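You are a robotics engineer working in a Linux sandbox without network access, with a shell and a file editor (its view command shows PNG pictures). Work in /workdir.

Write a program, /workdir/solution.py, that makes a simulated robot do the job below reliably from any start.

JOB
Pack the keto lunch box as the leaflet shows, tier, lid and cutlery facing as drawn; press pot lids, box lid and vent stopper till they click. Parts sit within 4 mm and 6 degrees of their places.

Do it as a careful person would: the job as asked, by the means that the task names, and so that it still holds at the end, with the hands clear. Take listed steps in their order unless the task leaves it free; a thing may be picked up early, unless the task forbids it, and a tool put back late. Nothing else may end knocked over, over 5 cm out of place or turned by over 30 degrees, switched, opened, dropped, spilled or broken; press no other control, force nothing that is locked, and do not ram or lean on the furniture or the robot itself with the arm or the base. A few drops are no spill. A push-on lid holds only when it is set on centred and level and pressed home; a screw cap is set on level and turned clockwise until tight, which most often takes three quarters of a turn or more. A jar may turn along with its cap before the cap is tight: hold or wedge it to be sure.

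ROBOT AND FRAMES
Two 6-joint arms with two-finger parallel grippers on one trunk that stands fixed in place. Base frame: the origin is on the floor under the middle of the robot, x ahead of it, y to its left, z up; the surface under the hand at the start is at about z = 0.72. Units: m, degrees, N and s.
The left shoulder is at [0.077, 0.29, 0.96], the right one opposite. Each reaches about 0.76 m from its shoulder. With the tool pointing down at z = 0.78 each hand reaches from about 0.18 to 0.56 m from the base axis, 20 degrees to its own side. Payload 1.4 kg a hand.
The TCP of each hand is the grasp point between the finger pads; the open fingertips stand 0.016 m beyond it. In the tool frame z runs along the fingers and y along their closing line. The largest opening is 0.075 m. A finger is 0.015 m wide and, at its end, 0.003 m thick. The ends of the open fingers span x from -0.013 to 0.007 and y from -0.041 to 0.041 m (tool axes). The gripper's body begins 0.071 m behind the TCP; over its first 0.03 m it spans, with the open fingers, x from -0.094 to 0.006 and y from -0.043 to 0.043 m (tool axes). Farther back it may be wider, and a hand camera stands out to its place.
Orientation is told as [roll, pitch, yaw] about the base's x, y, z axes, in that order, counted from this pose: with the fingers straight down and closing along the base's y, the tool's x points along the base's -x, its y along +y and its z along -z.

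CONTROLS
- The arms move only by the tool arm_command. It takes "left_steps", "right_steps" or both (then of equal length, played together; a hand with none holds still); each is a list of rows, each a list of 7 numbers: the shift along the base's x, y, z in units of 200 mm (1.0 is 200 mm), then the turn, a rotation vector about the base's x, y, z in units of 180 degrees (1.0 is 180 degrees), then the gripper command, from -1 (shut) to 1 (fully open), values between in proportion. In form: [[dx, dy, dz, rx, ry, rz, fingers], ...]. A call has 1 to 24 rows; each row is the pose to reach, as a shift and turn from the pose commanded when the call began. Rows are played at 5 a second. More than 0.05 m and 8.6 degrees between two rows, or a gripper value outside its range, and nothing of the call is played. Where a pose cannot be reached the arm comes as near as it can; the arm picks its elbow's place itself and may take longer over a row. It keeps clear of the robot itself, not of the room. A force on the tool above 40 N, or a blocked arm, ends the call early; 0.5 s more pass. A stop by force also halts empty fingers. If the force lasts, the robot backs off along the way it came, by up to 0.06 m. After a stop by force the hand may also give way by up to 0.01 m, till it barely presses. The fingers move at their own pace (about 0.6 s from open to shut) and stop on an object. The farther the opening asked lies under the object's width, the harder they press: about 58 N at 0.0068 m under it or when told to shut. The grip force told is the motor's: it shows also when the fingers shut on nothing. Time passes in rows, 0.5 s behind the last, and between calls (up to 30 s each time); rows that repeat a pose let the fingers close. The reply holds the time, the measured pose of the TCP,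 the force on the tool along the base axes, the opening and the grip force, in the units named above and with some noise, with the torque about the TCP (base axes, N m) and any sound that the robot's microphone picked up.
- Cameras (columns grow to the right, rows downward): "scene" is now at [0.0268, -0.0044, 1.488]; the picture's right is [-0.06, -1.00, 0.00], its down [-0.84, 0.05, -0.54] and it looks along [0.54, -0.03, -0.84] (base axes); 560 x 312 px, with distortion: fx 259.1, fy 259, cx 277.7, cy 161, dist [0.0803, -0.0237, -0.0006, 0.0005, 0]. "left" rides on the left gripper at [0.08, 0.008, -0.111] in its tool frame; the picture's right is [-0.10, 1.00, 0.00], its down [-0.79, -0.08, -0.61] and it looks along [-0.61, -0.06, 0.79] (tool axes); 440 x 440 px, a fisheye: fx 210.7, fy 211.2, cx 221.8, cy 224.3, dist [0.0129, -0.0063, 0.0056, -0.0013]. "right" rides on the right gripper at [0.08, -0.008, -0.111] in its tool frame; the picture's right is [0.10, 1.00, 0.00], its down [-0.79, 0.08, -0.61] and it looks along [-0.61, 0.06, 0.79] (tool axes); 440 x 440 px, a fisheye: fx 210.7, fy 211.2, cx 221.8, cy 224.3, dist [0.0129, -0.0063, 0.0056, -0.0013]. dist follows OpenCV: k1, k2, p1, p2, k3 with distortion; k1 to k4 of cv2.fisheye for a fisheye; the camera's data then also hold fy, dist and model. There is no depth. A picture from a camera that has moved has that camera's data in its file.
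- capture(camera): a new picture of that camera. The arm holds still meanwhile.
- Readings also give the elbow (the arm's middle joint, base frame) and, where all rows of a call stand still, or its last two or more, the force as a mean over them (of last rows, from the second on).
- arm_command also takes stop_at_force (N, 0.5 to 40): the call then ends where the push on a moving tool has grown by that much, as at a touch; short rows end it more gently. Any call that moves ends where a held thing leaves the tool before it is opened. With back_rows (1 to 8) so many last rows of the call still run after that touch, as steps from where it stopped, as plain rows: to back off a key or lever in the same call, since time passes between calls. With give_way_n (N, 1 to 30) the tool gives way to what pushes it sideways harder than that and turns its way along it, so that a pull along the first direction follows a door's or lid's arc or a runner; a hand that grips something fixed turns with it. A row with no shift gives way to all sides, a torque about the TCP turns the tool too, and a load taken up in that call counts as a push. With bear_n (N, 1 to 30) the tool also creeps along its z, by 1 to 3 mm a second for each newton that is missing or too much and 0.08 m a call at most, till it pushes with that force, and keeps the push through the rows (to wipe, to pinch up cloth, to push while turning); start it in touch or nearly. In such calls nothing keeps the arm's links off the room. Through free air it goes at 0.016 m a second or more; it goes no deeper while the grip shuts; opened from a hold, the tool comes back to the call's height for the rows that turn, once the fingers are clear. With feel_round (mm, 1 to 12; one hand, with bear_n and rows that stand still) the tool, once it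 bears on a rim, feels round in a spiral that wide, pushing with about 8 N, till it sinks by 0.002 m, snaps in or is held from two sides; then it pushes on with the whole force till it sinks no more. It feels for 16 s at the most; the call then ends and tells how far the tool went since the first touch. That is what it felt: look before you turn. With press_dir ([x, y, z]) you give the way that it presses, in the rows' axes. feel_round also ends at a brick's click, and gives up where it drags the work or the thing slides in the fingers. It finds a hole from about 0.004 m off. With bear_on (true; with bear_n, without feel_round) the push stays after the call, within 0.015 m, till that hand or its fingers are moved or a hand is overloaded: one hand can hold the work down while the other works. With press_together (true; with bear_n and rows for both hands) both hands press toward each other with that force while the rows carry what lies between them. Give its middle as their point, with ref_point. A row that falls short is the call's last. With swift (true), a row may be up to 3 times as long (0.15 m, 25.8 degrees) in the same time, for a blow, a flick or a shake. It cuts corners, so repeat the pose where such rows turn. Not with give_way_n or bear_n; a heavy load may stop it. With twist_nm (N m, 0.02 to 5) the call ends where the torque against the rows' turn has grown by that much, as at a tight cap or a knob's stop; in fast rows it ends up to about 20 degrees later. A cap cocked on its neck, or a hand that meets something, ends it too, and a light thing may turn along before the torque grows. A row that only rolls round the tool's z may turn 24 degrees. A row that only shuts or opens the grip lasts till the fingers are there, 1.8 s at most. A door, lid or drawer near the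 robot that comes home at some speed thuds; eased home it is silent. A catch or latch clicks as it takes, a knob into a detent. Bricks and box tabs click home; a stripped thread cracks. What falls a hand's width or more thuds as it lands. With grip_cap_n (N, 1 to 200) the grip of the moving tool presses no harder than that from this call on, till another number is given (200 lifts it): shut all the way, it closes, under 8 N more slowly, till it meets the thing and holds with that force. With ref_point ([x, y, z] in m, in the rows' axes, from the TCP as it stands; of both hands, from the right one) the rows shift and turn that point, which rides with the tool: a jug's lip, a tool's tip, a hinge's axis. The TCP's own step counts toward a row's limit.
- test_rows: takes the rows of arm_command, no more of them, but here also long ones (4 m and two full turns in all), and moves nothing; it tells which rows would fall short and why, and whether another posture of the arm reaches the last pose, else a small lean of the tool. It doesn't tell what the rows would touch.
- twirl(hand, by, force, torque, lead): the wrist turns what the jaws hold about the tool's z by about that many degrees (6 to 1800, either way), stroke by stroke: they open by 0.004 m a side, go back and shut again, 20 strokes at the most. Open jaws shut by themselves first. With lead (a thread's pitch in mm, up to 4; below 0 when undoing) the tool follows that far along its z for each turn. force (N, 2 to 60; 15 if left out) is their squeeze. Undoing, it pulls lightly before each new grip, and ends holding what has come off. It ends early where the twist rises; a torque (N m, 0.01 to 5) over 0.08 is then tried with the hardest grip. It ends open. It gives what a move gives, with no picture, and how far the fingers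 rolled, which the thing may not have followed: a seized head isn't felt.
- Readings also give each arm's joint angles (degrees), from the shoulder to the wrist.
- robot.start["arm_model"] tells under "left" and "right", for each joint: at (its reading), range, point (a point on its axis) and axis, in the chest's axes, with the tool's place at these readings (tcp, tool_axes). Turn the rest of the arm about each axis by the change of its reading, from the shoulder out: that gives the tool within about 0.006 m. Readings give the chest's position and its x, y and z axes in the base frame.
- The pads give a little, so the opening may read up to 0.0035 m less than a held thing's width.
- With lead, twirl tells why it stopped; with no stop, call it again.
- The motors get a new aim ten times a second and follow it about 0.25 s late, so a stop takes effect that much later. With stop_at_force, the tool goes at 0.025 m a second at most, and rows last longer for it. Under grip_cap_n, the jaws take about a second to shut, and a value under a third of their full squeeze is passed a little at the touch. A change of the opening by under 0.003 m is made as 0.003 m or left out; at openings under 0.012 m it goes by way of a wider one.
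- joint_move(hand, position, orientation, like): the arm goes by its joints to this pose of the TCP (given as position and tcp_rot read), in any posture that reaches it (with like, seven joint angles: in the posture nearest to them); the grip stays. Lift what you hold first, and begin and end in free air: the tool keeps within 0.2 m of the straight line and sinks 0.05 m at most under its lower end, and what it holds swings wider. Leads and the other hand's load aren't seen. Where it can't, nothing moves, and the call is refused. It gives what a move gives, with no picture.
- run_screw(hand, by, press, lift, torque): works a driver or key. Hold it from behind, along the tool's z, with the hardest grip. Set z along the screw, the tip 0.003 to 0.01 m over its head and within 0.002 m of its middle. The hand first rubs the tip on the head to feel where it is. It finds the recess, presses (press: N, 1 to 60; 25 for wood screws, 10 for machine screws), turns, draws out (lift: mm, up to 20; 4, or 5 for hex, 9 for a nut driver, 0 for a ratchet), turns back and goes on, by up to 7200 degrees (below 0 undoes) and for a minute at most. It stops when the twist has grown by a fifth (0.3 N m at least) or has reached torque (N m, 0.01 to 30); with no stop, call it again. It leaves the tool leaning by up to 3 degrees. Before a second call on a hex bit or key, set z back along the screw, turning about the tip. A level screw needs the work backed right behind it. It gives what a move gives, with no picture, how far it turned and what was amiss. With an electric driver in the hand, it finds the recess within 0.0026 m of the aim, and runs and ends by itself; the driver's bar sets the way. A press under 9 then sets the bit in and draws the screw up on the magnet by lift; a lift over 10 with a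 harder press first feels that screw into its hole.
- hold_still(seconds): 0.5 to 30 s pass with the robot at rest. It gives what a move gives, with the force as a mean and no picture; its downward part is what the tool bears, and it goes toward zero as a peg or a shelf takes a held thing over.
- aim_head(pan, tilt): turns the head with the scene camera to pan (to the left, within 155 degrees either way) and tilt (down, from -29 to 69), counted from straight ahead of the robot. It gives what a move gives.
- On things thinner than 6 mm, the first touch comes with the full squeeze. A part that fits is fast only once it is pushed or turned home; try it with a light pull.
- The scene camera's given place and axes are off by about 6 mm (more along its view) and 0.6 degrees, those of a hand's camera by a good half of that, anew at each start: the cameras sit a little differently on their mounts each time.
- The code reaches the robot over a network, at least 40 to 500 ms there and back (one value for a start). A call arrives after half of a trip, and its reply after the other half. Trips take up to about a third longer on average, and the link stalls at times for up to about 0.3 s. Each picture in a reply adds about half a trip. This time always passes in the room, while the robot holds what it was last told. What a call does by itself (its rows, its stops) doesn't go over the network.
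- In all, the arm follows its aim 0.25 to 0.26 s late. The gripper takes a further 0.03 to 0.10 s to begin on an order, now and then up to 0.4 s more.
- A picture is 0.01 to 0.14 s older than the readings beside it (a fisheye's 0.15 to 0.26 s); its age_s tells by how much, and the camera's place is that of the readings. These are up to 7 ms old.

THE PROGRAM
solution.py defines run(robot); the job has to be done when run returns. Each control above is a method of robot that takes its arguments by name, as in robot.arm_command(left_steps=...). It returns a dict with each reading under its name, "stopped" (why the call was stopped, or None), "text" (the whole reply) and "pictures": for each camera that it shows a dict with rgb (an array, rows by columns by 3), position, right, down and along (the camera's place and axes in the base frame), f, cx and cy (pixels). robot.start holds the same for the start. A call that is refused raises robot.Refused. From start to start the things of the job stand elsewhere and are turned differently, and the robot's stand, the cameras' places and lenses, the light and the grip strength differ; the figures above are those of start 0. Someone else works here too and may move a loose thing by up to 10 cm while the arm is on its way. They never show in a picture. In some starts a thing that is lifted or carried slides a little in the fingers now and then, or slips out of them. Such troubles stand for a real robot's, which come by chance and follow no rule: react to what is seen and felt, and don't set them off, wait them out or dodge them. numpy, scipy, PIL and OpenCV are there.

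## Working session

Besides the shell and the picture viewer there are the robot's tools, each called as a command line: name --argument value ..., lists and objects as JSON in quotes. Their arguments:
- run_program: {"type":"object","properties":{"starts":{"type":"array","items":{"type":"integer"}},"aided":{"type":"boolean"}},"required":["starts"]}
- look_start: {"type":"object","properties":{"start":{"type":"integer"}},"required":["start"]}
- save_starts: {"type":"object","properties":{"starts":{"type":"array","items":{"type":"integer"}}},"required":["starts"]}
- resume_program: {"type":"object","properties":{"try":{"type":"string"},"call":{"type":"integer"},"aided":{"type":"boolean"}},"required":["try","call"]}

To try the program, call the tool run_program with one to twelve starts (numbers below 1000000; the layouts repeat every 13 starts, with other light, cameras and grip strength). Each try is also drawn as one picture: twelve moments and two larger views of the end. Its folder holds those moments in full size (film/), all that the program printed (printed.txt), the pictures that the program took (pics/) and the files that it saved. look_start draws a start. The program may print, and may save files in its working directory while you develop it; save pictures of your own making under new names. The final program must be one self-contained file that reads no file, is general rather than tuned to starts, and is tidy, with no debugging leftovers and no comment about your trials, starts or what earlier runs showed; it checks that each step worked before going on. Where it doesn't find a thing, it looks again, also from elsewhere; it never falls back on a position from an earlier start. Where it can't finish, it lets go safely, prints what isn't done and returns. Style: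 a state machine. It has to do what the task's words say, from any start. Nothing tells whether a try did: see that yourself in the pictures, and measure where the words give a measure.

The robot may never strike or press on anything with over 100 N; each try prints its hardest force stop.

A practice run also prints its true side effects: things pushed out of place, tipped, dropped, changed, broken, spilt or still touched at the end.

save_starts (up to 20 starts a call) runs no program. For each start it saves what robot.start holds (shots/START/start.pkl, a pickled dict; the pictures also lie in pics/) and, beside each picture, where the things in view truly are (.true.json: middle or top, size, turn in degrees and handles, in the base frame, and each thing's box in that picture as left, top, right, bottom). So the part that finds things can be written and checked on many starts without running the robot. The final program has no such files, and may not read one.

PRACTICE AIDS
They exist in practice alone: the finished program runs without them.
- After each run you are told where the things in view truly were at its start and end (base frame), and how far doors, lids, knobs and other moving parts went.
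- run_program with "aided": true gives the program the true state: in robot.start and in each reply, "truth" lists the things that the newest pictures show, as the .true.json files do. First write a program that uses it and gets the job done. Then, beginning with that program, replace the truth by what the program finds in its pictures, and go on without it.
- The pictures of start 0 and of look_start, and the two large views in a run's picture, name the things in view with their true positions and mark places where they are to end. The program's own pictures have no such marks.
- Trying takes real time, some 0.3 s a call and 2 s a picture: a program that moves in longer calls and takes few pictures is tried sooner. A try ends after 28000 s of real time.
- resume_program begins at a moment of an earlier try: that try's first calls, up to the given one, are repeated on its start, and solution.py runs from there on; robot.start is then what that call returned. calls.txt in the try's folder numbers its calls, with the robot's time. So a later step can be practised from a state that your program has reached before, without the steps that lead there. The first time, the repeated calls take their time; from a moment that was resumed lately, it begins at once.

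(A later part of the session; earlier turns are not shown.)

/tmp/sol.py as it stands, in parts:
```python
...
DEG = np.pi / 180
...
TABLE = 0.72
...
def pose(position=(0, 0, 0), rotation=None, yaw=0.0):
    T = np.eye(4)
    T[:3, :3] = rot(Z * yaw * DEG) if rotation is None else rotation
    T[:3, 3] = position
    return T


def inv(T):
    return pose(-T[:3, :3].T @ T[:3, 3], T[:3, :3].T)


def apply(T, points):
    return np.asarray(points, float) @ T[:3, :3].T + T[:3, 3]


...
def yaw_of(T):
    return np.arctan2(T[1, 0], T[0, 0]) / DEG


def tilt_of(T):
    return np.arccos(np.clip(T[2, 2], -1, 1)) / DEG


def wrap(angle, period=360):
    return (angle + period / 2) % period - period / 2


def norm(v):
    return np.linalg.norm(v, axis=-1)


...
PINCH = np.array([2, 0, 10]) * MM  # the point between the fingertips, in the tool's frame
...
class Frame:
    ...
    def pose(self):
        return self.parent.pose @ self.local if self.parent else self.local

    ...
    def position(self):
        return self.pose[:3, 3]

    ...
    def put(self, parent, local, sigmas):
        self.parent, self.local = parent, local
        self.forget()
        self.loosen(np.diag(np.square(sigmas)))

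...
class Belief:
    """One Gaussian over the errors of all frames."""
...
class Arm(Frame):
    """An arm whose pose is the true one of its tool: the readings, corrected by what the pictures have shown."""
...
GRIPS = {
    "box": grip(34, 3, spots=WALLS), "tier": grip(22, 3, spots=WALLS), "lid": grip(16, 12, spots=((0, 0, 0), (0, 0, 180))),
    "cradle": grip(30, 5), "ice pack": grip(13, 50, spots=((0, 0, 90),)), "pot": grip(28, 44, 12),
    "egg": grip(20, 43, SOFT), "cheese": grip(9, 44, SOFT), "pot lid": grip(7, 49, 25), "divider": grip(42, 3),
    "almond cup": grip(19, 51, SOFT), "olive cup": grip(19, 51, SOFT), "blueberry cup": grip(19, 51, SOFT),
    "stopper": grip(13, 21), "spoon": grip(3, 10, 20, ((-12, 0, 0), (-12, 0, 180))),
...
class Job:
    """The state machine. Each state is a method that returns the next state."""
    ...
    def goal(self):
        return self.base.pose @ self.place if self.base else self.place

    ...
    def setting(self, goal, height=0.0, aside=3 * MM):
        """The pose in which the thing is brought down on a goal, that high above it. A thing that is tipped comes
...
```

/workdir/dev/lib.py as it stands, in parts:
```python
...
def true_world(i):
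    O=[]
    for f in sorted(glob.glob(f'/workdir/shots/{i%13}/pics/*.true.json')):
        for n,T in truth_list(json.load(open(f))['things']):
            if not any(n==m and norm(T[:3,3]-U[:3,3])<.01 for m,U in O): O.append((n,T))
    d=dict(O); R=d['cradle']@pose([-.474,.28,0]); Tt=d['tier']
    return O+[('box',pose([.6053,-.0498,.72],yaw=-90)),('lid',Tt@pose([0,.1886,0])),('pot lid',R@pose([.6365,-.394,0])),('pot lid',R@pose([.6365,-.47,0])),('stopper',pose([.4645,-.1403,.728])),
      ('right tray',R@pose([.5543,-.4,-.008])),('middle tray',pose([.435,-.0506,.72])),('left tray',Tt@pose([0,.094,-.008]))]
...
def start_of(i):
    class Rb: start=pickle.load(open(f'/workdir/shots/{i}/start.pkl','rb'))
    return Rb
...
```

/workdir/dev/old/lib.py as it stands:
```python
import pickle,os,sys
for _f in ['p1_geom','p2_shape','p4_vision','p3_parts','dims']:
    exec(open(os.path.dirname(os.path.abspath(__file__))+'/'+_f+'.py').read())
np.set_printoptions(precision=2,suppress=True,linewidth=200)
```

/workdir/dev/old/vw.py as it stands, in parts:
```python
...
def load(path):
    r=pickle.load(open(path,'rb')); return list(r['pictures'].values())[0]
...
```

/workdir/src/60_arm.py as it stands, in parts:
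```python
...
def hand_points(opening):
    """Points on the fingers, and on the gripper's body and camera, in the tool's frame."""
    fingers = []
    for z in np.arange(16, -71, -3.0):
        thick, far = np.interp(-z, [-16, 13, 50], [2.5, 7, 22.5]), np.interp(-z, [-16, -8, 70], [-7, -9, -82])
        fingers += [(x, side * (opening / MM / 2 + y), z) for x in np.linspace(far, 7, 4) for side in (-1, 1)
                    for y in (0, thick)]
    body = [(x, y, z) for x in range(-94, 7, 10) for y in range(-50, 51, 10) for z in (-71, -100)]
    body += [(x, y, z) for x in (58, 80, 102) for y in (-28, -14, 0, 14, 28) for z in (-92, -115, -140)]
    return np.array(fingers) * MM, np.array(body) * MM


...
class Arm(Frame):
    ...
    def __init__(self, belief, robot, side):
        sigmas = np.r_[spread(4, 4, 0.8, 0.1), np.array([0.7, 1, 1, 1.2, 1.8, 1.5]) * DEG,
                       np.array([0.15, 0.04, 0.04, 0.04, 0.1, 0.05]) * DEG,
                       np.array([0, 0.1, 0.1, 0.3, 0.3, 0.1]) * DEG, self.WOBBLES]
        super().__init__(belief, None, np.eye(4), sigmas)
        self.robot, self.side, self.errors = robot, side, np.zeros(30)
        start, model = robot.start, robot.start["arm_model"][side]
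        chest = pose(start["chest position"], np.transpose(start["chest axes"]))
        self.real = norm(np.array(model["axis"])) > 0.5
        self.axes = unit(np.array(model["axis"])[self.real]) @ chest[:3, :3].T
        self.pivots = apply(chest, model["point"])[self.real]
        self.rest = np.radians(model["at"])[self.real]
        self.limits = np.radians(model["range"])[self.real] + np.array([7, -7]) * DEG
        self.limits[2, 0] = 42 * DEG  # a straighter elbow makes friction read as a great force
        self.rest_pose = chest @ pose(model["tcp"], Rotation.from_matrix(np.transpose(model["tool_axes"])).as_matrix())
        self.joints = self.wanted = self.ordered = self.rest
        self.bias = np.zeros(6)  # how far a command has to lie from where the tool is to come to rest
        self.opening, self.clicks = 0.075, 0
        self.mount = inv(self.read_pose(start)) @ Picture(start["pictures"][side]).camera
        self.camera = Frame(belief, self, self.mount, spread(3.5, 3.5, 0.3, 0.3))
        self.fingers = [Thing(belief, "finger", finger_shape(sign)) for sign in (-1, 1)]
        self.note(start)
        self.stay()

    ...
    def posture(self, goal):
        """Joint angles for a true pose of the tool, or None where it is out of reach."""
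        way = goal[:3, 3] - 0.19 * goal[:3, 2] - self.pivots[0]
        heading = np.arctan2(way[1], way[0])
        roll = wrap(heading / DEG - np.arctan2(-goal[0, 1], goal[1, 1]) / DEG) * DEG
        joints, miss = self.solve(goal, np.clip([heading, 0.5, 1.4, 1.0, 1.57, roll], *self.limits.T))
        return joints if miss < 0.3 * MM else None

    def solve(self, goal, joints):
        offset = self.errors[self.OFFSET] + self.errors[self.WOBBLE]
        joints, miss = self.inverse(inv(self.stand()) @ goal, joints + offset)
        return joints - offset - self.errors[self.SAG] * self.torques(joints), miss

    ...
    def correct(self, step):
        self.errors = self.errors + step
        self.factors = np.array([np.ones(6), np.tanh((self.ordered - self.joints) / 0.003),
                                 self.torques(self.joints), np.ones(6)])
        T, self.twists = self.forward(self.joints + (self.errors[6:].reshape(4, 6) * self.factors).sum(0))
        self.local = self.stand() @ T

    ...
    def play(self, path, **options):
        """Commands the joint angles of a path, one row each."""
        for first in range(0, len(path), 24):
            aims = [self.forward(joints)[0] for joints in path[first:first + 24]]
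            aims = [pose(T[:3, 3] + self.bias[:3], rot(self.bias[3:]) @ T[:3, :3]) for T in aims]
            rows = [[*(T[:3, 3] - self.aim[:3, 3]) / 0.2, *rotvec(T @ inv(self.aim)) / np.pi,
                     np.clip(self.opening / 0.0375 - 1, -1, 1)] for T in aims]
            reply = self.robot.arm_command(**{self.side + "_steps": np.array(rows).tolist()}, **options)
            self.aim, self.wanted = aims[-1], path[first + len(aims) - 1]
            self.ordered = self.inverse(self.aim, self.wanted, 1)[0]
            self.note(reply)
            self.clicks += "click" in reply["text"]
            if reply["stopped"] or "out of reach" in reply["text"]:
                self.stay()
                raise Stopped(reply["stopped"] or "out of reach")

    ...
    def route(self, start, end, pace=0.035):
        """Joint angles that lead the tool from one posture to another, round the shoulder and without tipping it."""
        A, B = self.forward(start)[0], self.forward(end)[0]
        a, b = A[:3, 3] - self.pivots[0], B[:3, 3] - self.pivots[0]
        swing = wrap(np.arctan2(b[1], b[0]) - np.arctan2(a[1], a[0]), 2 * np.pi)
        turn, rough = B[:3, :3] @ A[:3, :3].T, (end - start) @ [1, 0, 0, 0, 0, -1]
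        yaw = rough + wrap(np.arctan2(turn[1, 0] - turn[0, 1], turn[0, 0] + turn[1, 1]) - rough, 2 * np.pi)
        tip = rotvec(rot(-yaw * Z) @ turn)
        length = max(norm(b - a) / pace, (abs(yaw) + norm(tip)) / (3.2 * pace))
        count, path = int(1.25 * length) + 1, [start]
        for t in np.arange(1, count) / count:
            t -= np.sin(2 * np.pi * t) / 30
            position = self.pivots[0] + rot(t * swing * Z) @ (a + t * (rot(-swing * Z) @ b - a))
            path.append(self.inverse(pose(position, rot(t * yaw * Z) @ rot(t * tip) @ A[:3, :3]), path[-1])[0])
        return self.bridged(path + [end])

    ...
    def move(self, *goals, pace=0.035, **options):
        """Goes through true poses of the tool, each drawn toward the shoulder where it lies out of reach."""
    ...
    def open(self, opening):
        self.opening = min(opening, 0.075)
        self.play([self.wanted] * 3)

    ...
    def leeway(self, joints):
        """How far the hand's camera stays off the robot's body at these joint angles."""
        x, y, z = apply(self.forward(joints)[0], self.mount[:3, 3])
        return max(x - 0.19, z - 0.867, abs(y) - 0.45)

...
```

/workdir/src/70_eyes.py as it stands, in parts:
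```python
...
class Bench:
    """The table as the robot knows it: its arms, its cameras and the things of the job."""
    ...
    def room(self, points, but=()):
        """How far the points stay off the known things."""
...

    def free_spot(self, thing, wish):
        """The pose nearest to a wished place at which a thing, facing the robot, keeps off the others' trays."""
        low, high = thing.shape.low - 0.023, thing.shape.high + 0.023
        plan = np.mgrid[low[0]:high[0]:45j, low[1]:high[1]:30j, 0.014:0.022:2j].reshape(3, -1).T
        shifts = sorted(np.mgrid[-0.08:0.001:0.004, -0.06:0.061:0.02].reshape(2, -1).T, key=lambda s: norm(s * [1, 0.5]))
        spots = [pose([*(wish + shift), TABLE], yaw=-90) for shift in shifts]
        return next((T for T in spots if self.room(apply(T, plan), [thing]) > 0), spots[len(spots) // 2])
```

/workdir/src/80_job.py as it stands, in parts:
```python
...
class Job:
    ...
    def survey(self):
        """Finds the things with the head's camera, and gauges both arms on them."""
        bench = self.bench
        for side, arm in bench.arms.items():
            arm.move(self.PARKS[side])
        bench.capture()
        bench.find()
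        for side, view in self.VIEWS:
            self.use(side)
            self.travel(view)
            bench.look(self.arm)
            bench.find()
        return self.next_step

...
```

View /workdir/start0/pics/000_scene.png

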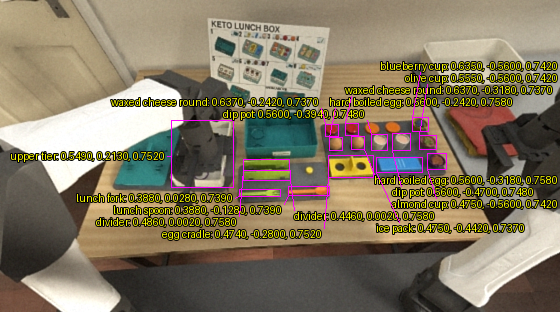

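View /workdir/runs/018_start3/film.png

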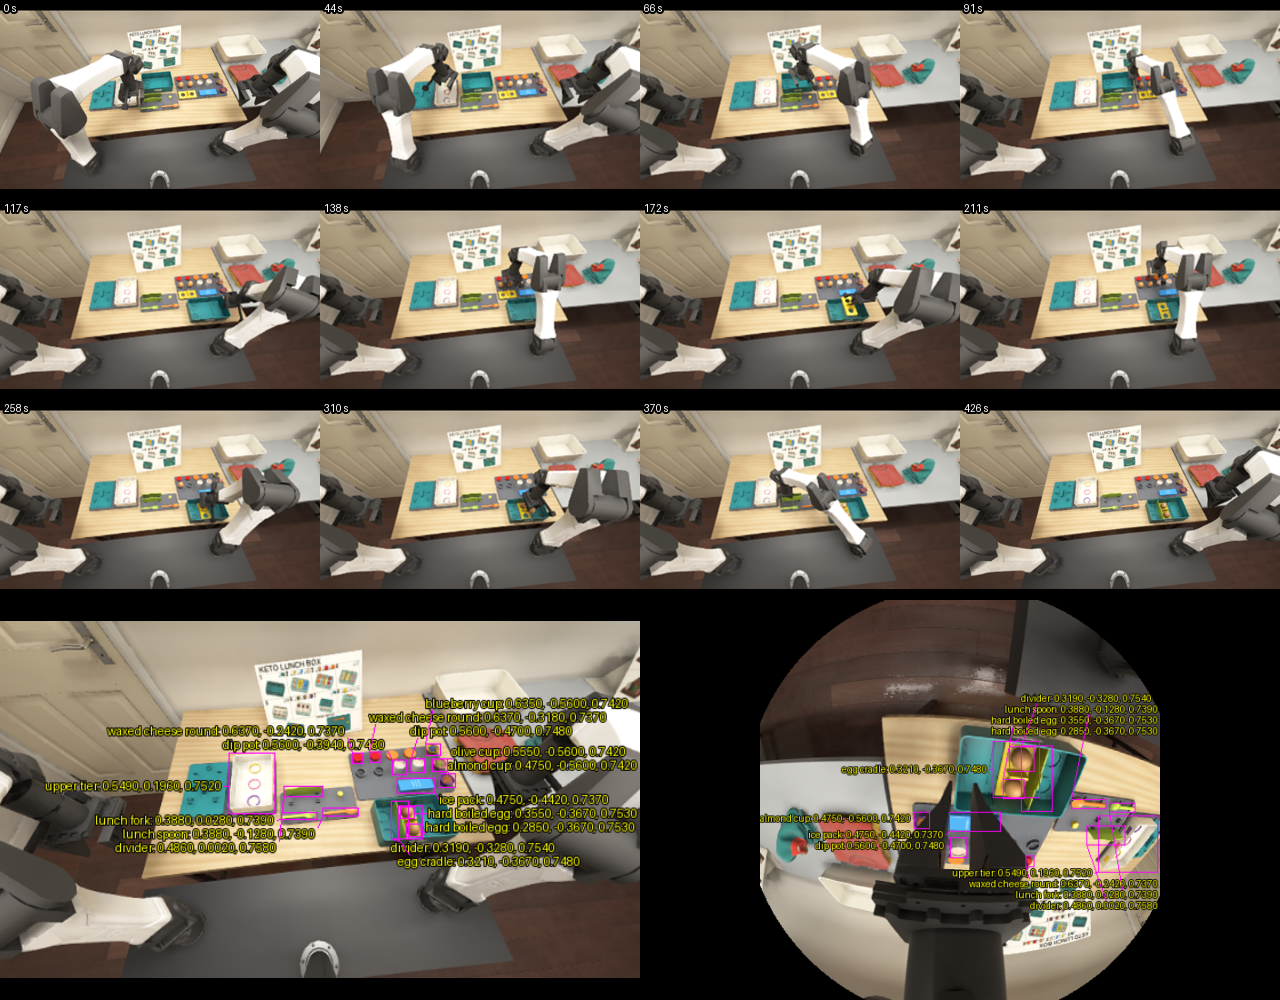

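```bash
cd /workdir; cp -r src /tmp/src_bak2; grep -ho "heard[^']*" runs/*/log.txt | sort | uniq -c; cd dev; python3 - <<'P'
from lib import *
B=Belief()
for h in('left','right'):
    a=Arm(B,start_of(0),h); print(h); print(np.degrees(a.rest)); print(np.degrees(a.limits).T); print(a.axes); print(a.pivots*1e3); print(a.rest_pose)
for i in range(13):
    d=dict(true_world(i)); print(i,[(n,(d[n][:2,3]*1e3).round(),round(yaw_of(d[n]))) for n in('tier','lid','cradle','fork','spoon','divider','right tray')])
P
cat ba.py
```

```text
      1 heard: snap
left
[30.34 14.38 94.77 70.52 89.44 30.07]
[[-141.  -81.   42.  -81.    9. -111.]
 [ 166.  111.  168.   81.  171.  111.]]
[[ 0.    0.   -1.  ]
 [ 0.51  0.86  0.  ]
 [ 0.51  0.86  0.  ]
 [ 0.51  0.86  0.  ]
 [ 0.86 -0.51  0.01]
 [-0.    0.01  1.  ]]
[[  59.9  300.1  919. ]
 [  77.1  290.   959.9]
 [ 133.7  256.9 1215.6]
 [ 350.4  130.  1192. ]
 [ 384.9  109.9 1118.2]
 [ 350.8  129.4 1082.7]]
[[-1.    0.    0.    0.31]
 [ 0.    1.   -0.01  0.13]
 [-0.   -0.01 -1.    0.95]
 [ 0.    0.    0.    1.  ]]
right
[-40.95  24.17  81.37  73.73  90.51 -40.73]
[[-141.  -81.   42.  -81.    9. -111.]
 [ 166.  111.  168.   81.  171.  111.]]
[[ 0.    0.    1.  ]
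 [ 0.66  0.76  0.  ]
 [ 0.66  0.76  0.  ]
 [ 0.66  0.76  0.  ]
 [-0.76  0.66 -0.01]
 [ 0.   -0.01 -1.  ]]
[[  59.9 -299.9  919. ]
 [  75.  -313.   959.9]
 [ 156.7 -383.8 1200.8]
 [ 347.1 -549.1 1192.9]
 [ 377.6 -575.6 1119.4]
 [ 347.9 -550.3 1083.6]]
[[-1.    0.    0.    0.3 ]
 [ 0.    1.   -0.02 -0.55]
 [-0.   -0.01 -1.    0.95]
 [ 0.    0.    0.    1.  ]]
0 [('tier', array([549., 213.]), -5), ('lid', array([565., 401.]), -5), ('cradle', array([ 474., -280.]), 0), ('fork', array([388.,  28.]), -90), ('spoon', array([ 388., -128.]), -90), ('divider', array([486.,   2.]), -90), ('right tray', array([ 554., -400.]), 0)]
1 [('tier', array([566., 215.]), -9), ('lid', array([596., 401.]), -9), ('cradle', array([ 474., -280.]), 0), ('fork', array([388.,  28.]), -90), ('spoon', array([ 388., -128.]), -90), ('divider', array([486.,   2.]), -90), ('right tray', array([ 554., -400.]), 0)]
2 [('tier', array([575., 214.]), 6), ('lid', array([555., 402.]), 6), ('cradle', array([ 474., -280.]), 0), ('fork', array([388.,  28.]), -90), ('spoon', array([ 388., -128.]), -90), ('divider', array([486.,   3.]), -90), ('right tray', array([ 554., -400.]), 0)]
3 [('tier', array([549., 196.]), -1), ('lid', array([552., 385.]), -1), ('cradle', array([ 474., -280.]), 0), ('fork', array([388.,  28.]), -90), ('spoon', array([ 388., -128.]), -90), ('divider', array([486.,   2.]), -90), ('right tray', array([ 554., -400.]), 0)]
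4 [('tier', array([543., 211.]), -5), ('lid', array([559., 399.]), -5), ('cradle', array([ 465., -283.]), 0), ('fork', array([388.,  28.]), -90), ('spoon', array([ 388., -128.]), -90), ('divider', array([486.,   2.]), -90), ('right tray', array([ 545., -403.]), 0)]
5 [('tier', array([579., 209.]), 4), ('lid', array([566., 397.]), 4), ('cradle', array([ 474., -280.]), 0), ('fork', array([388.,  28.]), -90), ('spoon', array([ 388., -128.]), -90), ('divider', array([486.,   2.]), -90), ('right tray', array([ 554., -400.]), 0)]
6 [('tier', array([520., 214.]), -7), ('lid', array([543., 401.]), -7), ('cradle', array([ 469., -283.]), -1), ('fork', array([388.,  28.]), -90), ('spoon', array([ 388., -128.]), -90), ('divider', array([486.,   2.]), -90), ('right tray', array([ 547., -404.]), -1)]
7 [('tier', array([579., 209.]), -2), ('lid', array([586., 397.]), -2), ('cradle', array([ 474., -280.]), 0), ('fork', array([388.,  28.]), -90), ('spoon', array([ 388., -128.]), -90), ('divider', array([486.,   3.]), -90), ('right tray', array([ 554., -400.]), 0)]
8 [('tier', array([540., 200.]), -1), ('lid', array([543., 389.]), -1), ('cradle', array([ 434., -293.]), 3), ('fork', array([388.,  28.]), -90), ('spoon', array([ 388., -128.]), -90), ('divider', array([486.,   2.]), -90), ('right tray', array([ 520., -409.]), 3)]
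9 [('tier', array([560., 199.]), 1), ('lid', array([557., 388.]), 1), ('cradle', array([ 457., -288.]), 0), ('fork', array([388.,  28.]), -90), ('spoon', array([ 388., -128.]), -90), ('divider', array([486.,   2.]), -90), ('right tray', array([ 537., -408.]), 0)]
10 [('tier', array([539., 214.]), 5), ('lid', array([523., 402.]), 5), ('cradle', array([ 474., -280.]), 0), ('fork', array([388.,  28.]), -90), ('spoon', array([ 388., -128.]), -90), ('divider', array([486.,   2.]), -90), ('right tray', array([ 554., -400.]), 0)]
11 [('tier', array([562., 210.]), -2), ('lid', array([569., 398.]), -2), ('cradle', array([ 474., -280.]), 0), ('fork', array([388.,  28.]), -90), ('spoon', array([ 388., -128.]), -90), ('divider', array([486.,   2.]), -90), ('right tray', array([ 554., -400.]), 0)]
12 [('tier', array([550., 204.]), -1), ('lid', array([553., 393.]), -1), ('cradle', array([ 482., -285.]), -1), ('fork', array([388.,  28.]), -90), ('spoon', array([ 388., -128.]), -90), ('divider', array([486.,   2.]), -90), ('right tray', array([ 560., -406.]), -1)]
from lib import *
def lens(pic,d,k):
    pic.focal=np.array([d['f'],d['fy']])*(1+k[0]); pic.centre=np.array([d['cx'],d['cy']])+k[1:3]; pic.dist=np.array(d['dist'],float); pic.dist[0]+=k[3]
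def objsig(nm):
    if nm in('box','lid','pot lid','stopper'): return [.02,.02,1e-5,1e-4,1e-4,.03]
    if nm=='divider': return [.002,.002,2e-4,.1,1e-3,.01]
    if nm=='tier': return [3e-4,3e-4,1e-5,1e-4,1e-4,.005]
    return [3e-4,3e-4,1e-5 if nm!='egg' else 3e-4,1e-4,1e-4,.002]
def ba(views,worlds,D,fixed,sched,dsig=2.0):
    keys=[k for k in D if k not in fixed]; ix={}; n=0; LENS={}; F=[finger_shape(s) for s in(-1,1)]
    def alloc(k,m):
        nonlocal n; ix[k]=np.arange(n,n+m); n+=m
    alloc('D',len(keys))
    for r,O in worlds.items(): alloc(('w',r),6*len(O))
    for v in views:
        if (v['i'],v['cam']) not in ix: alloc((v['i'],v['cam']),4); LENS[v['i'],v['cam']]=np.zeros(4)
    for i in range(len(views)): alloc(i,6)
    O0={r:[T.copy() for _,T in O] for r,O in worlds.items()}
    for reach,sigs in sched:
        S=build_shapes(SimpleNamespace(**D)); dS={}
        for j,k in enumerate(keys):
            S2=build_shapes(SimpleNamespace(**dict(D,**{k:D[k]+1e-3})))
            for nm in S:
                a,b=S[nm],S2[nm]
                if a.edges.shape==b.edges.shape and a.rounds.shape==b.rounds.shape and not(np.array_equal(a.edges,b.edges) and np.array_equal(a.rounds,b.rounds)): dS.setdefault(nm,[]).append((j,b))
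        data=[]
        for vi,v in enumerate(views):
            pic,C,O=v['pic'],v['C'],worlds[v['i']]; k=LENS[v['i'],v['cam']]; lens(pic,v['p'],k)
            rel=[inv(C)@T for _,T in O]; rim=pic.outlines([S[m] for m,_ in O]+F,rel+v['fingers'],range(len(O))); N=len(rim.owner)
            place,score=pic.edges_near(rim.pixel,rim.normal,rim.colour,rim.inner,reach)
            AD=np.zeros((N,len(keys))); AO=np.zeros((N,6*len(O))); AC=np.zeros((N,6)); Pc=np.zeros((N,3))
            for i,(nm,T) in enumerate(O):
                m=rim.owner==i
                if not m.any(): continue
                AO[m,6*i:6*i+6]=rim.gain[m]; AC[m]=-rim.gain[m]@adjoint(inv(rel[i])); eye=inv(rel[i])[:3,3]; P=S[nm].contour(eye)[0][rim.number[m]]; Pc[m]=apply(rel[i],P)
                for j,b in dS.get(nm,[]): AD[m,j]+=np.clip(dot(b.contour(eye)[0][rim.number[m]]-P,rim.gain[m,:3])*1e3,-5,5)
            AL=[]
            for j in range(4):
                lens(pic,v['p'],k+np.eye(4)[j]*1e-4); AL.append(dot(pic.project(Pc)-rim.pixel,rim.normal)*1e4)
            lens(pic,v['p'],k)
            A=np.c_[AD,AO,np.array(AL).T,AC]; cols=np.r_[ix['D'],ix['w',v['i']],ix[v['i'],v['cam']],ix[vi]]
            data.append((A.astype(np.float32),cols,place,score,np.clip(0.16/norm(Pc),0,1)**3)); v['rim']=rim
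        P=np.zeros(n); x0=np.zeros(n); P[ix['D']]=1/dsig**2
        for r,O in worlds.items():
            P[ix['w',r]]=np.concatenate([1/np.array(objsig(nm))**2 for nm,_ in O]); x0[ix['w',r]]=np.concatenate([untwist(inv(T)@U) for (_,T),U in zip(O,O0[r])])
        for k in LENS: P[ix[k]]=1/np.array([.01,2,2,.01])**2; x0[ix[k]]=-LENS[k]
        for i in range(len(views)): P[ix[i]]=[1/.005**2]*3+[1/.03**2]*3
        x=np.zeros(n)
        for sig in sigs:
            H=np.diag(P); b=P*x0; tot=[0,0,0]
            for v,(A,cols,place,score,near) in zip(views,data):
                pr=A@x[cols]; e=score*np.exp(-.5*((place-pr[:,None])/sig)**2); w=e.sum(1)/(e.sum(1)+.08); m=dot(e,place)/(e.sum(1)+1e-9); v['rim'].share=w; v['rim'].res=m-pr
                tot=np.add(tot,[w.sum(),(w*(m-pr)**2).sum(),len(w)])
                Aw=A*(0.3*w*near/sig**2)[:,None].astype(np.float32); H[np.ix_(cols,cols)]+=A.T@Aw; b[cols]+=Aw.T@m
            x=np.linalg.solve(H,b)
        print('reach',reach,'inl %.2f rms %.2f'%(tot[0]/tot[2],(tot[1]/tot[0])**.5),flush=True)
        for j,k in enumerate(keys): D[k]+=x[j]
        for r,O in worlds.items():
            for i,(nm,T) in enumerate(O): O[i]=(nm,T@twist(x[ix['w',r]][6*i:6*i+6]))
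        for k in LENS: LENS[k]=LENS[k]+x[ix[k]]
        for i,v in enumerate(views): v['C']=v['C']@twist(x[ix[i]])
    sd=np.sqrt(np.diag(np.linalg.inv(H)))
    print(' '.join(f'{k}={D[k]:.1f}'+(f'({sd[j]:.1f})' if sd[j]>.15 else '') for j,k in enumerate(keys)))
    for k,v in LENS.items(): print(k,v*[100,1,1,100],end='; ')
    return LENS
if __name__=='__main__':
    V=load_views(); V=[v for k,v in enumerate(V) if not v['run'].startswith('008') or k%2==0]
    worlds={i:[(n,T) for n,T in true_world(i) if 'tray' not in n] for i in {v['i'] for v in V}}
    D={k:float(v) for k,v in DIMS.items()}
    L=ba(V,worlds,D,['tx','ty'],[(5,(2,1.5,1.5)),(4,(1.5,1.2,1,1)),(4,(1.2,1,.8,.8)),(4,(1,.8,.7,.7))])
    for v in V: v['rel']=[inv(v['C'])@T for _,T in worlds[v['i']]]; del v['pic']
    pickle.dump((V,worlds,D,L),open('ba2.pkl','wb'))
```

```bash
cd /workdir; python3 - <<'P'
import re
def sub(f,a,b,n=1):
    s=open(f).read(); assert a in s,(f,a); open(f,'w').write(s.replace(a,b) if n==0 else s.replace(a,b,n))
f='src/60_arm.py'
sub(f,"""        thick, far = np.interp(-z, [-16, 13, 50], [2.5, 7, 22.5]), np.interp(-z, [-16, -8, 70], [-7, -9, -82])
""","""        thick = np.interp(-z, [-16, 13, 50], [2.5, 7, 22.5])
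        far = np.interp(-z, [-16, -10, 28, 44, 55], [-6, -11, -49, -70, -95])
""")
sub(f,"for x in np.linspace(far, 7, 4)","for x in np.linspace(far, 7, 6)")
sub(f,"""        self.pivots = apply(""","""        self.sense = np.sign(self.axes[0, 2])  # which way the first and the last joint count
        self.pivots = apply(""")
sub(f,"""        joints, miss = self.solve(goal, np.clip([heading, 0.5, 1.4, 1.0, 1.57, roll], *self.limits.T))
""","""        guess = self.sense * heading, 0.5, 1.4, 1.0, 1.57, self.sense * roll
        joints, miss = self.solve(goal, np.clip(guess, *self.limits.T))
""")
sub(f,"(end - start) @ [1, 0, 0, 0, 0, -1]","self.sense * (end - start) @ [1, 0, 0, 0, 0, -1]")
sub(f,"""            self.clicks += "click" in reply["text"]""","""            self.clicks += "click" in reply["text"] or "snap" in reply["text"]""")
f='src/70_eyes.py'
s=open(f).read(); i=s.index("    def free_spot")
s=s[:i]+'''    def free_spot(self, thing, wish):
        """The pose nearest to a wished place at which a thing, facing the robot, keeps off the others' trays."""
        spots = sorted(np.mgrid[-0.08:0.001:0.004, -0.06:0.061:0.02].reshape(2, -1).T, key=lambda s: norm(s * [1, 0.5]))
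        spots = [pose([*(wish + shift), TABLE], yaw=-90) for shift in spots]
        feet = [apply(other.pose, other.shape.edges[:, :3]) for other in self.known if other is not thing]
        feet = np.vstack(feet + [Z])
        reach = (thing.shape.high - thing.shape.low)[:2] / 2 + 0.022
        return next((T for T in spots if (abs(apply(inv(T), feet)[:, :2]) > reach).any(1).all()), spots[-1])
'''
open(f,'w').write(s)
P
cat > dev/mock.py <<'P'
"""kinematic mock: python3 mock.py layouts... [v]"""
from lib import *
V='v' in sys.argv
def play(self,path,**o):
    J=self.job; J.calls+=(len(path)+23)//24; J.rows+=len(path)
    for q in path:
        self.wanted=self.ordered=self.joints=q; self.correct(0); T=self.pose
        lee=self.leeway(q); J.worst['lee']=min(J.worst.get('lee',1),lee)
        J.worst['lim']=min(J.worst.get('lim',9),np.minimum(q-self.limits[:,0],self.limits[:,1]-q).min()/DEG/1e3)
        if len(path)!=24 or q is path[-1]:
            r=J.bench.room(apply(T,np.vstack(hand_points(self.width))),[J.thing]); J.worst['room']=min(J.worst.get('room',1),r)
            if J.held and J.state in('carry',):
                if J.thing.position[2]>.76: J.worst['load']=min(J.worst.get('load',1),J.bench.room(apply(J.thing.pose,J.thing.shape.edges[::3,:3]),[J.thing])); J.worst['tilt']=min(J.worst.get('tilt',0),-tilt_of(J.thing.pose)/1e3)
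    w=GRIPS[J.thing.name].width if J.thing else 0
    self.width=max(self.opening,w); self.squeeze=99; self.reply={**self.reply,self.side+'_force':[0,0,40]}
Arm.play=play
def look(self,arm,*s,**k):
    self.job.calls+=1; self.job.pics+=1
    for t in self.things: t.shown,t.match=99,1
Bench.look=look; Bench.face=lambda *a:None
_sh=Arm.shut
def make(i):
    J=Job(start_of(i)); J.bench.job=J; J.calls=J.rows=J.pics=0; J.worst={}
    W=true_world(i)
    for t in J.bench.things:
        k=next(k for k,(n,T) in enumerate(W) if n==t.name); t.put(None,W.pop(k)[1],np.zeros(6)); t.known=True
    for a in J.bench.arms.values(): a.job=J; a.move(J.PARKS[a.side])
    return J
if __name__=='__main__':
  for i in [int(a) for a in sys.argv[1:] if a.isdigit()]:
    J=make(i); state=J.next_step; t0=time.time(); line=''
    if 'up' in sys.argv: only=[0]+list(range(13,21))
    else: only=range(21)
    while state:
        J.state=state.__name__
        while J.state=='next_step' and J.done<21 and J.done not in only: J.done+=1
        if J.state=='seek': print(i,'NO PLAN',J.done,J.thing.name); J.thing.known=True; J.done+=1; state=J.next_step; continue
        state=state()
        if J.state=='plan' and state==J.approach:
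            T=J.thing.pose@J.grasp; U=J.setting(J.goal)@J.grasp; a=J.arm; J.worst={}
            line='%2d %2d %-13s %s lean %3.0f g(%4.0f %4.0f) yaw %4.0f>%4.0f j6 %4.0f>%4.0f'%(i,J.done,J.thing.name,a.side[0],np.degrees(np.arcsin(-T[2,0])),*apply(J.grasp,PINCH)[:2]*1e3,wrap(yaw_of(T)+180),wrap(yaw_of(U)+180),a.posture(T)[5]/DEG,a.posture(U)[5]/DEG)+(' at %s'%(J.goal[:2,3]*1e3).round() if not J.base else '')
        if J.state=='check':
            w={k:round(v*1e3) for k,v in J.worst.items()}
            if V or w['room']<1 or w['lee']<8 or w.get('load',9)<3: print(line,' '.join(f'{k} {v}' for k,v in w.items()))
    print(i,'calls',J.calls,'pics',J.pics,'rows',J.rows,'cpu %.0f'%(time.time()-t0))
P
cd dev; python3 mock.py 0 v
```

```text
 0  0 box           r lean  24 g( 121    0) yaw    0>   0 j6   13> -37 at [ 335. -380.] lee 57 lim 2 room 38 load 32 tilt 0
 0  1 cradle        r lean  -0 g(   0    0) yaw    0> -90 j6    2>  65 lee 47 lim 15 room 21 load 25 tilt 0
 0  2 ice pack      r lean   8 g(   0    0) yaw  -90>   2 j6   68> -24 lee 47 lim 24 room 3 load 22 tilt -11
 0  3 pot           r lean  16 g(   0   -0) yaw   -6>   6 j6   -5>  -6 lee 70 lim 13 room 3 load 25 tilt 0
 0  4 pot           r lean  16 g(   0    0) yaw  -18>  90 j6   -1> -91 lee 73 lim 3 room 1 load 25 tilt 0
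 0  5 egg           r lean  20 g(   0    0) yaw   -6>  -6 j6    4>  -8 lee 63 lim 20 room 0 load 50 tilt 0
 0  6 egg           r lean  -0 g(   0    0) yaw  102>   6 j6  -90> -21 lee 29 lim 3 room -1 load 50 tilt 0
 0  7 cheese        r lean  28 g(   0    0) yaw   -6> -18 j6    4>  -9 lee 55 lim 7 room -1 load 26 tilt 0
 0  8 cheese        r lean  28 g(   0    0) yaw    6>-102 j6   -0>  75 lee 58 lim 5 room -1 load 26 tilt 0
 0  9 pot lid       r lean  28 g(   0   -0) yaw  -12>   6 j6    3>  -6 lee 54 lim 2 room 3 load 26 tilt 0
 0 10 pot lid       r lean  32 g(   0   -0) yaw  -12>  90 j6   -4>-105 lee 56 lim 2 room 2 load 26 tilt 0
 0 11 divider       r lean   8 g(   0   -0) yaw   90>  -0 j6  -50>  -8 lee 48 lim 0 room 5 load 25 tilt 0
 0 12 divider       r lean  20 g(   0    0) yaw   90>  -0 j6  -55> -24 lee 27 lim 6 room 12 load 25 tilt 0
 0 13 tier          l lean   8 g(   0   76) yaw   -5> -90 j6   -4> -46 at [274.  40.] lee 144 lim 0 room 20 load 39 tilt 0
 0 13 tier          r lean  -0 g(   0   76) yaw   90>  90 j6  -37> -96 lee 163 lim 5 room 9 load 25 tilt 0
 0 14 almond cup    r lean  -0 g(   0    0) yaw -114> -54 j6   77>  47 lee 89 lim 0 room 10 load 25 tilt 0
 0 15 olive cup     r lean  24 g(   0    0) yaw  -30> -30 j6    2>  14 lee 33 lim 1 room 8 load 25 tilt 0
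 0 16 blueberry cup r lean  40 g(  -0    0) yaw  -30> -42 j6    5>  12 lee 33 lim 3 room 5 load 25 tilt 0
 0 17 lid           l lean  16 g(   0    0) yaw   -5> -90 j6  -16> -39 at [274.  40.] lee 90 lim 2 room 50 load 50 tilt 0
 0 17 lid           r lean  -0 g(   0    0) yaw   90>  90 j6  -29> -97 lee 87 lim 5 room 15 load 25 tilt 0
 0 18 stopper       r lean  -0 g(   0    0) yaw   24> -42 j6   -2>   8 lee 101 lim 1 room 0 load 31 tilt 0
 0 19 spoon         r lean  -0 g( -12    0) yaw   90>  90 j6  -55> -94 lee 141 lim 16 room 0 load 34 tilt 0
 0 20 fork          r lean  -0 g( -12    0) yaw   90>  90 j6  -40> -96 lee 105 lim 1 room 0 load 28 tilt 0
0 calls 551 pics 196 rows 5577 cpu 62
```

```bash
cd /workdir/dev; (python3 mock.py 1 2 3 4 5 6 7 8 9 10 11 12 > /tmp/mock.txt 2>&1 &) ; cat mkviews.py; ls -la *.pkl; python3 - <<'P'
import json,glob
for f in sorted(glob.glob('/workdir/shots/0/pics/*.true.json'))[-1:]:
    for t in json.load(open(f))['things']: print({k:v for k,v in t.items() if k not in('box',)})
P
ls ../runs/014_start0/l*.pkl | wc -l; ls ../runs/01[48]_start*/l*.pkl | wc -l
```

```text
from lib import *
import sys
def prior(n):
    if n=='divider': return np.array([.001,.002,.0003,.06,.002,.01])
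    return spread(2,.2,.05,.7) if n in('box','lid','pot lid','stopper') else spread(.4,.3,.1,.3)
def views_of(run,i):
    pics=[p for p in load_pics(run) if p['cam']!='scene']; light={}; out=[]
    for p in pics: light.setdefault(p['cam'],Picture(p).table_light())
    st=start_of(i)
    for p in pics[2:]:
        B=Belief(); a=Arm(B,st,p['cam']); things=[]
        for n,T in true_world(i):
            if 'tray' in n: continue
            t=Thing(B,n,SHAPES[n]); t.put(None,T,prior(n)); things.append(t)
        pic=Picture(p,light[p['cam']]); cam=Frame(B,None,pic.camera,spread(12,12,2.5,2.5))
        F=[Thing(B,'finger',finger_shape(s)) for s in(-1,1)]
        for f,s in zip(F,(-1,1)): f.put(cam,inv(a.mount)@pose(s*.0375*Y),np.zeros(6))
        for k in range(3):
            B.observe(pic,cam,things,F); cam.loosen(spread(5,5,1,1))
        m=np.mean([t.match for t in things if t.shown>10])
        if m>.55: out.append(dict(run=run,i=i,call=p['call'],cam=p['cam'],p=p,light=light[p['cam']],C=cam.pose,names=[t.name for t in things],rel=[inv(cam.pose)@t.pose for t in things],
            fingers=[inv(cam.pose)@f.pose for f in F],match=[t.match for t in things],shown=[t.shown for t in things]))
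    return out
V=[]
for run,i in('009_start2',2),('009_start3',3),('010_start2',2),('008_start0',0),('008_start1',1),('008_start5',5),('003_start0',0):
    v=views_of(run,i); print(run,len(v)); V+=v
pickle.dump(V,open('views.pkl','wb'))
-rw-r--r-- 1 agent agent 131869471 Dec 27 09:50 ba2.pkl
-rw-r--r-- 1 agent agent     96099 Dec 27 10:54 probe.pkl
-rw-r--r-- 1 agent agent 154602339 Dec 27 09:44 views.pkl
{'name': 'upper tier', 'centre': [0.549, 0.213, 0.752], 'size': [0.246, 0.156, 0.048], 'yaw': -5.0, 'tilt': 0, 'foot_top_z': [0.728, 0.776]}
{'name': 'dip pot', 'centre': [0.56, -0.394, 0.748], 'size': [0.044, 0.044, 0.04], 'yaw': -90.0, 'tilt': 0, 'foot_top_z': [0.728, 0.768]}
{'name': 'hard boiled egg', 'centre': [0.56, -0.242, 0.758], 'size': [0.043, 0.043, 0.056], 'yaw': -90.0, 'tilt': 0, 'foot_top_z': [0.73, 0.786]}
{'name': 'hard boiled egg', 'centre': [0.56, -0.318, 0.758], 'size': [0.043, 0.043, 0.056], 'yaw': -90.0, 'tilt': 0, 'foot_top_z': [0.73, 0.786]}
{'name': 'dip pot', 'centre': [0.56, -0.47, 0.748], 'size': [0.044, 0.044, 0.04], 'yaw': -90.0, 'tilt': 0, 'foot_top_z': [0.728, 0.768]}
{'name': 'waxed cheese round', 'centre': [0.637, -0.242, 0.737], 'size': [0.044, 0.044, 0.019], 'yaw': -90.0, 'tilt': 0, 'foot_top_z': [0.728, 0.747]}
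{'name': 'waxed cheese round', 'centre': [0.637, -0.318, 0.737], 'size': [0.044, 0.044, 0.019], 'yaw': -90.0, 'tilt': 0, 'foot_top_z': [0.728, 0.747]}
{'name': 'almond cup', 'centre': [0.475, -0.56, 0.742], 'size': [0.052, 0.052, 0.028], 'yaw': -90.0, 'tilt': 0, 'foot_top_z': [0.728, 0.756]}
{'name': 'lunch fork', 'centre': [0.388, 0.028, 0.739], 'size': [0.13, 0.024, 0.008], 'yaw': -90.0, 'tilt': 0, 'foot_top_z': [0.735, 0.743]}
{'name': 'lunch spoon', 'centre': [0.388, -0.128, 0.739], 'size': [0.13, 0.029, 0.008], 'yaw': -90.0, 'tilt': 0, 'foot_top_z': [0.735, 0.743]}
{'name': 'divider', 'centre': [0.446, 0.002, 0.758], 'size': [0.148, 0.003, 0.06], 'yaw': -90.0, 'tilt': 3, 'foot_top_z': [0.728, 0.788]}
{'name': 'divider', 'centre': [0.486, 0.002, 0.758], 'size': [0.148, 0.003, 0.06], 'yaw': -90.0, 'tilt': 3, 'foot_top_z': [0.728, 0.788]}
{'name': 'ice pack', 'centre': [0.475, -0.442, 0.737], 'size': [0.05, 0.135, 0.018], 'yaw': 0.0, 'tilt': 0, 'foot_top_z': [0.728, 0.746]}
{'name': 'egg cradle', 'centre': [0.474, -0.28, 0.752], 'size': [0.066, 0.136, 0.048], 'yaw': 0.0, 'tilt': 0, 'foot_top_z': [0.728, 0.776]}
{'name': 'olive cup', 'centre': [0.555, -0.56, 0.742], 'size': [0.052, 0.052, 0.028], 'yaw': -90.0, 'tilt': 0, 'foot_top_z': [0.728, 0.756]}
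{'name': 'blueberry cup', 'centre': [0.635, -0.56, 0.742], 'size': [0.052, 0.052, 0.028], 'yaw': -90.0, 'tilt': 0, 'foot_top_z': [0.728, 0.756]}
28
325
```

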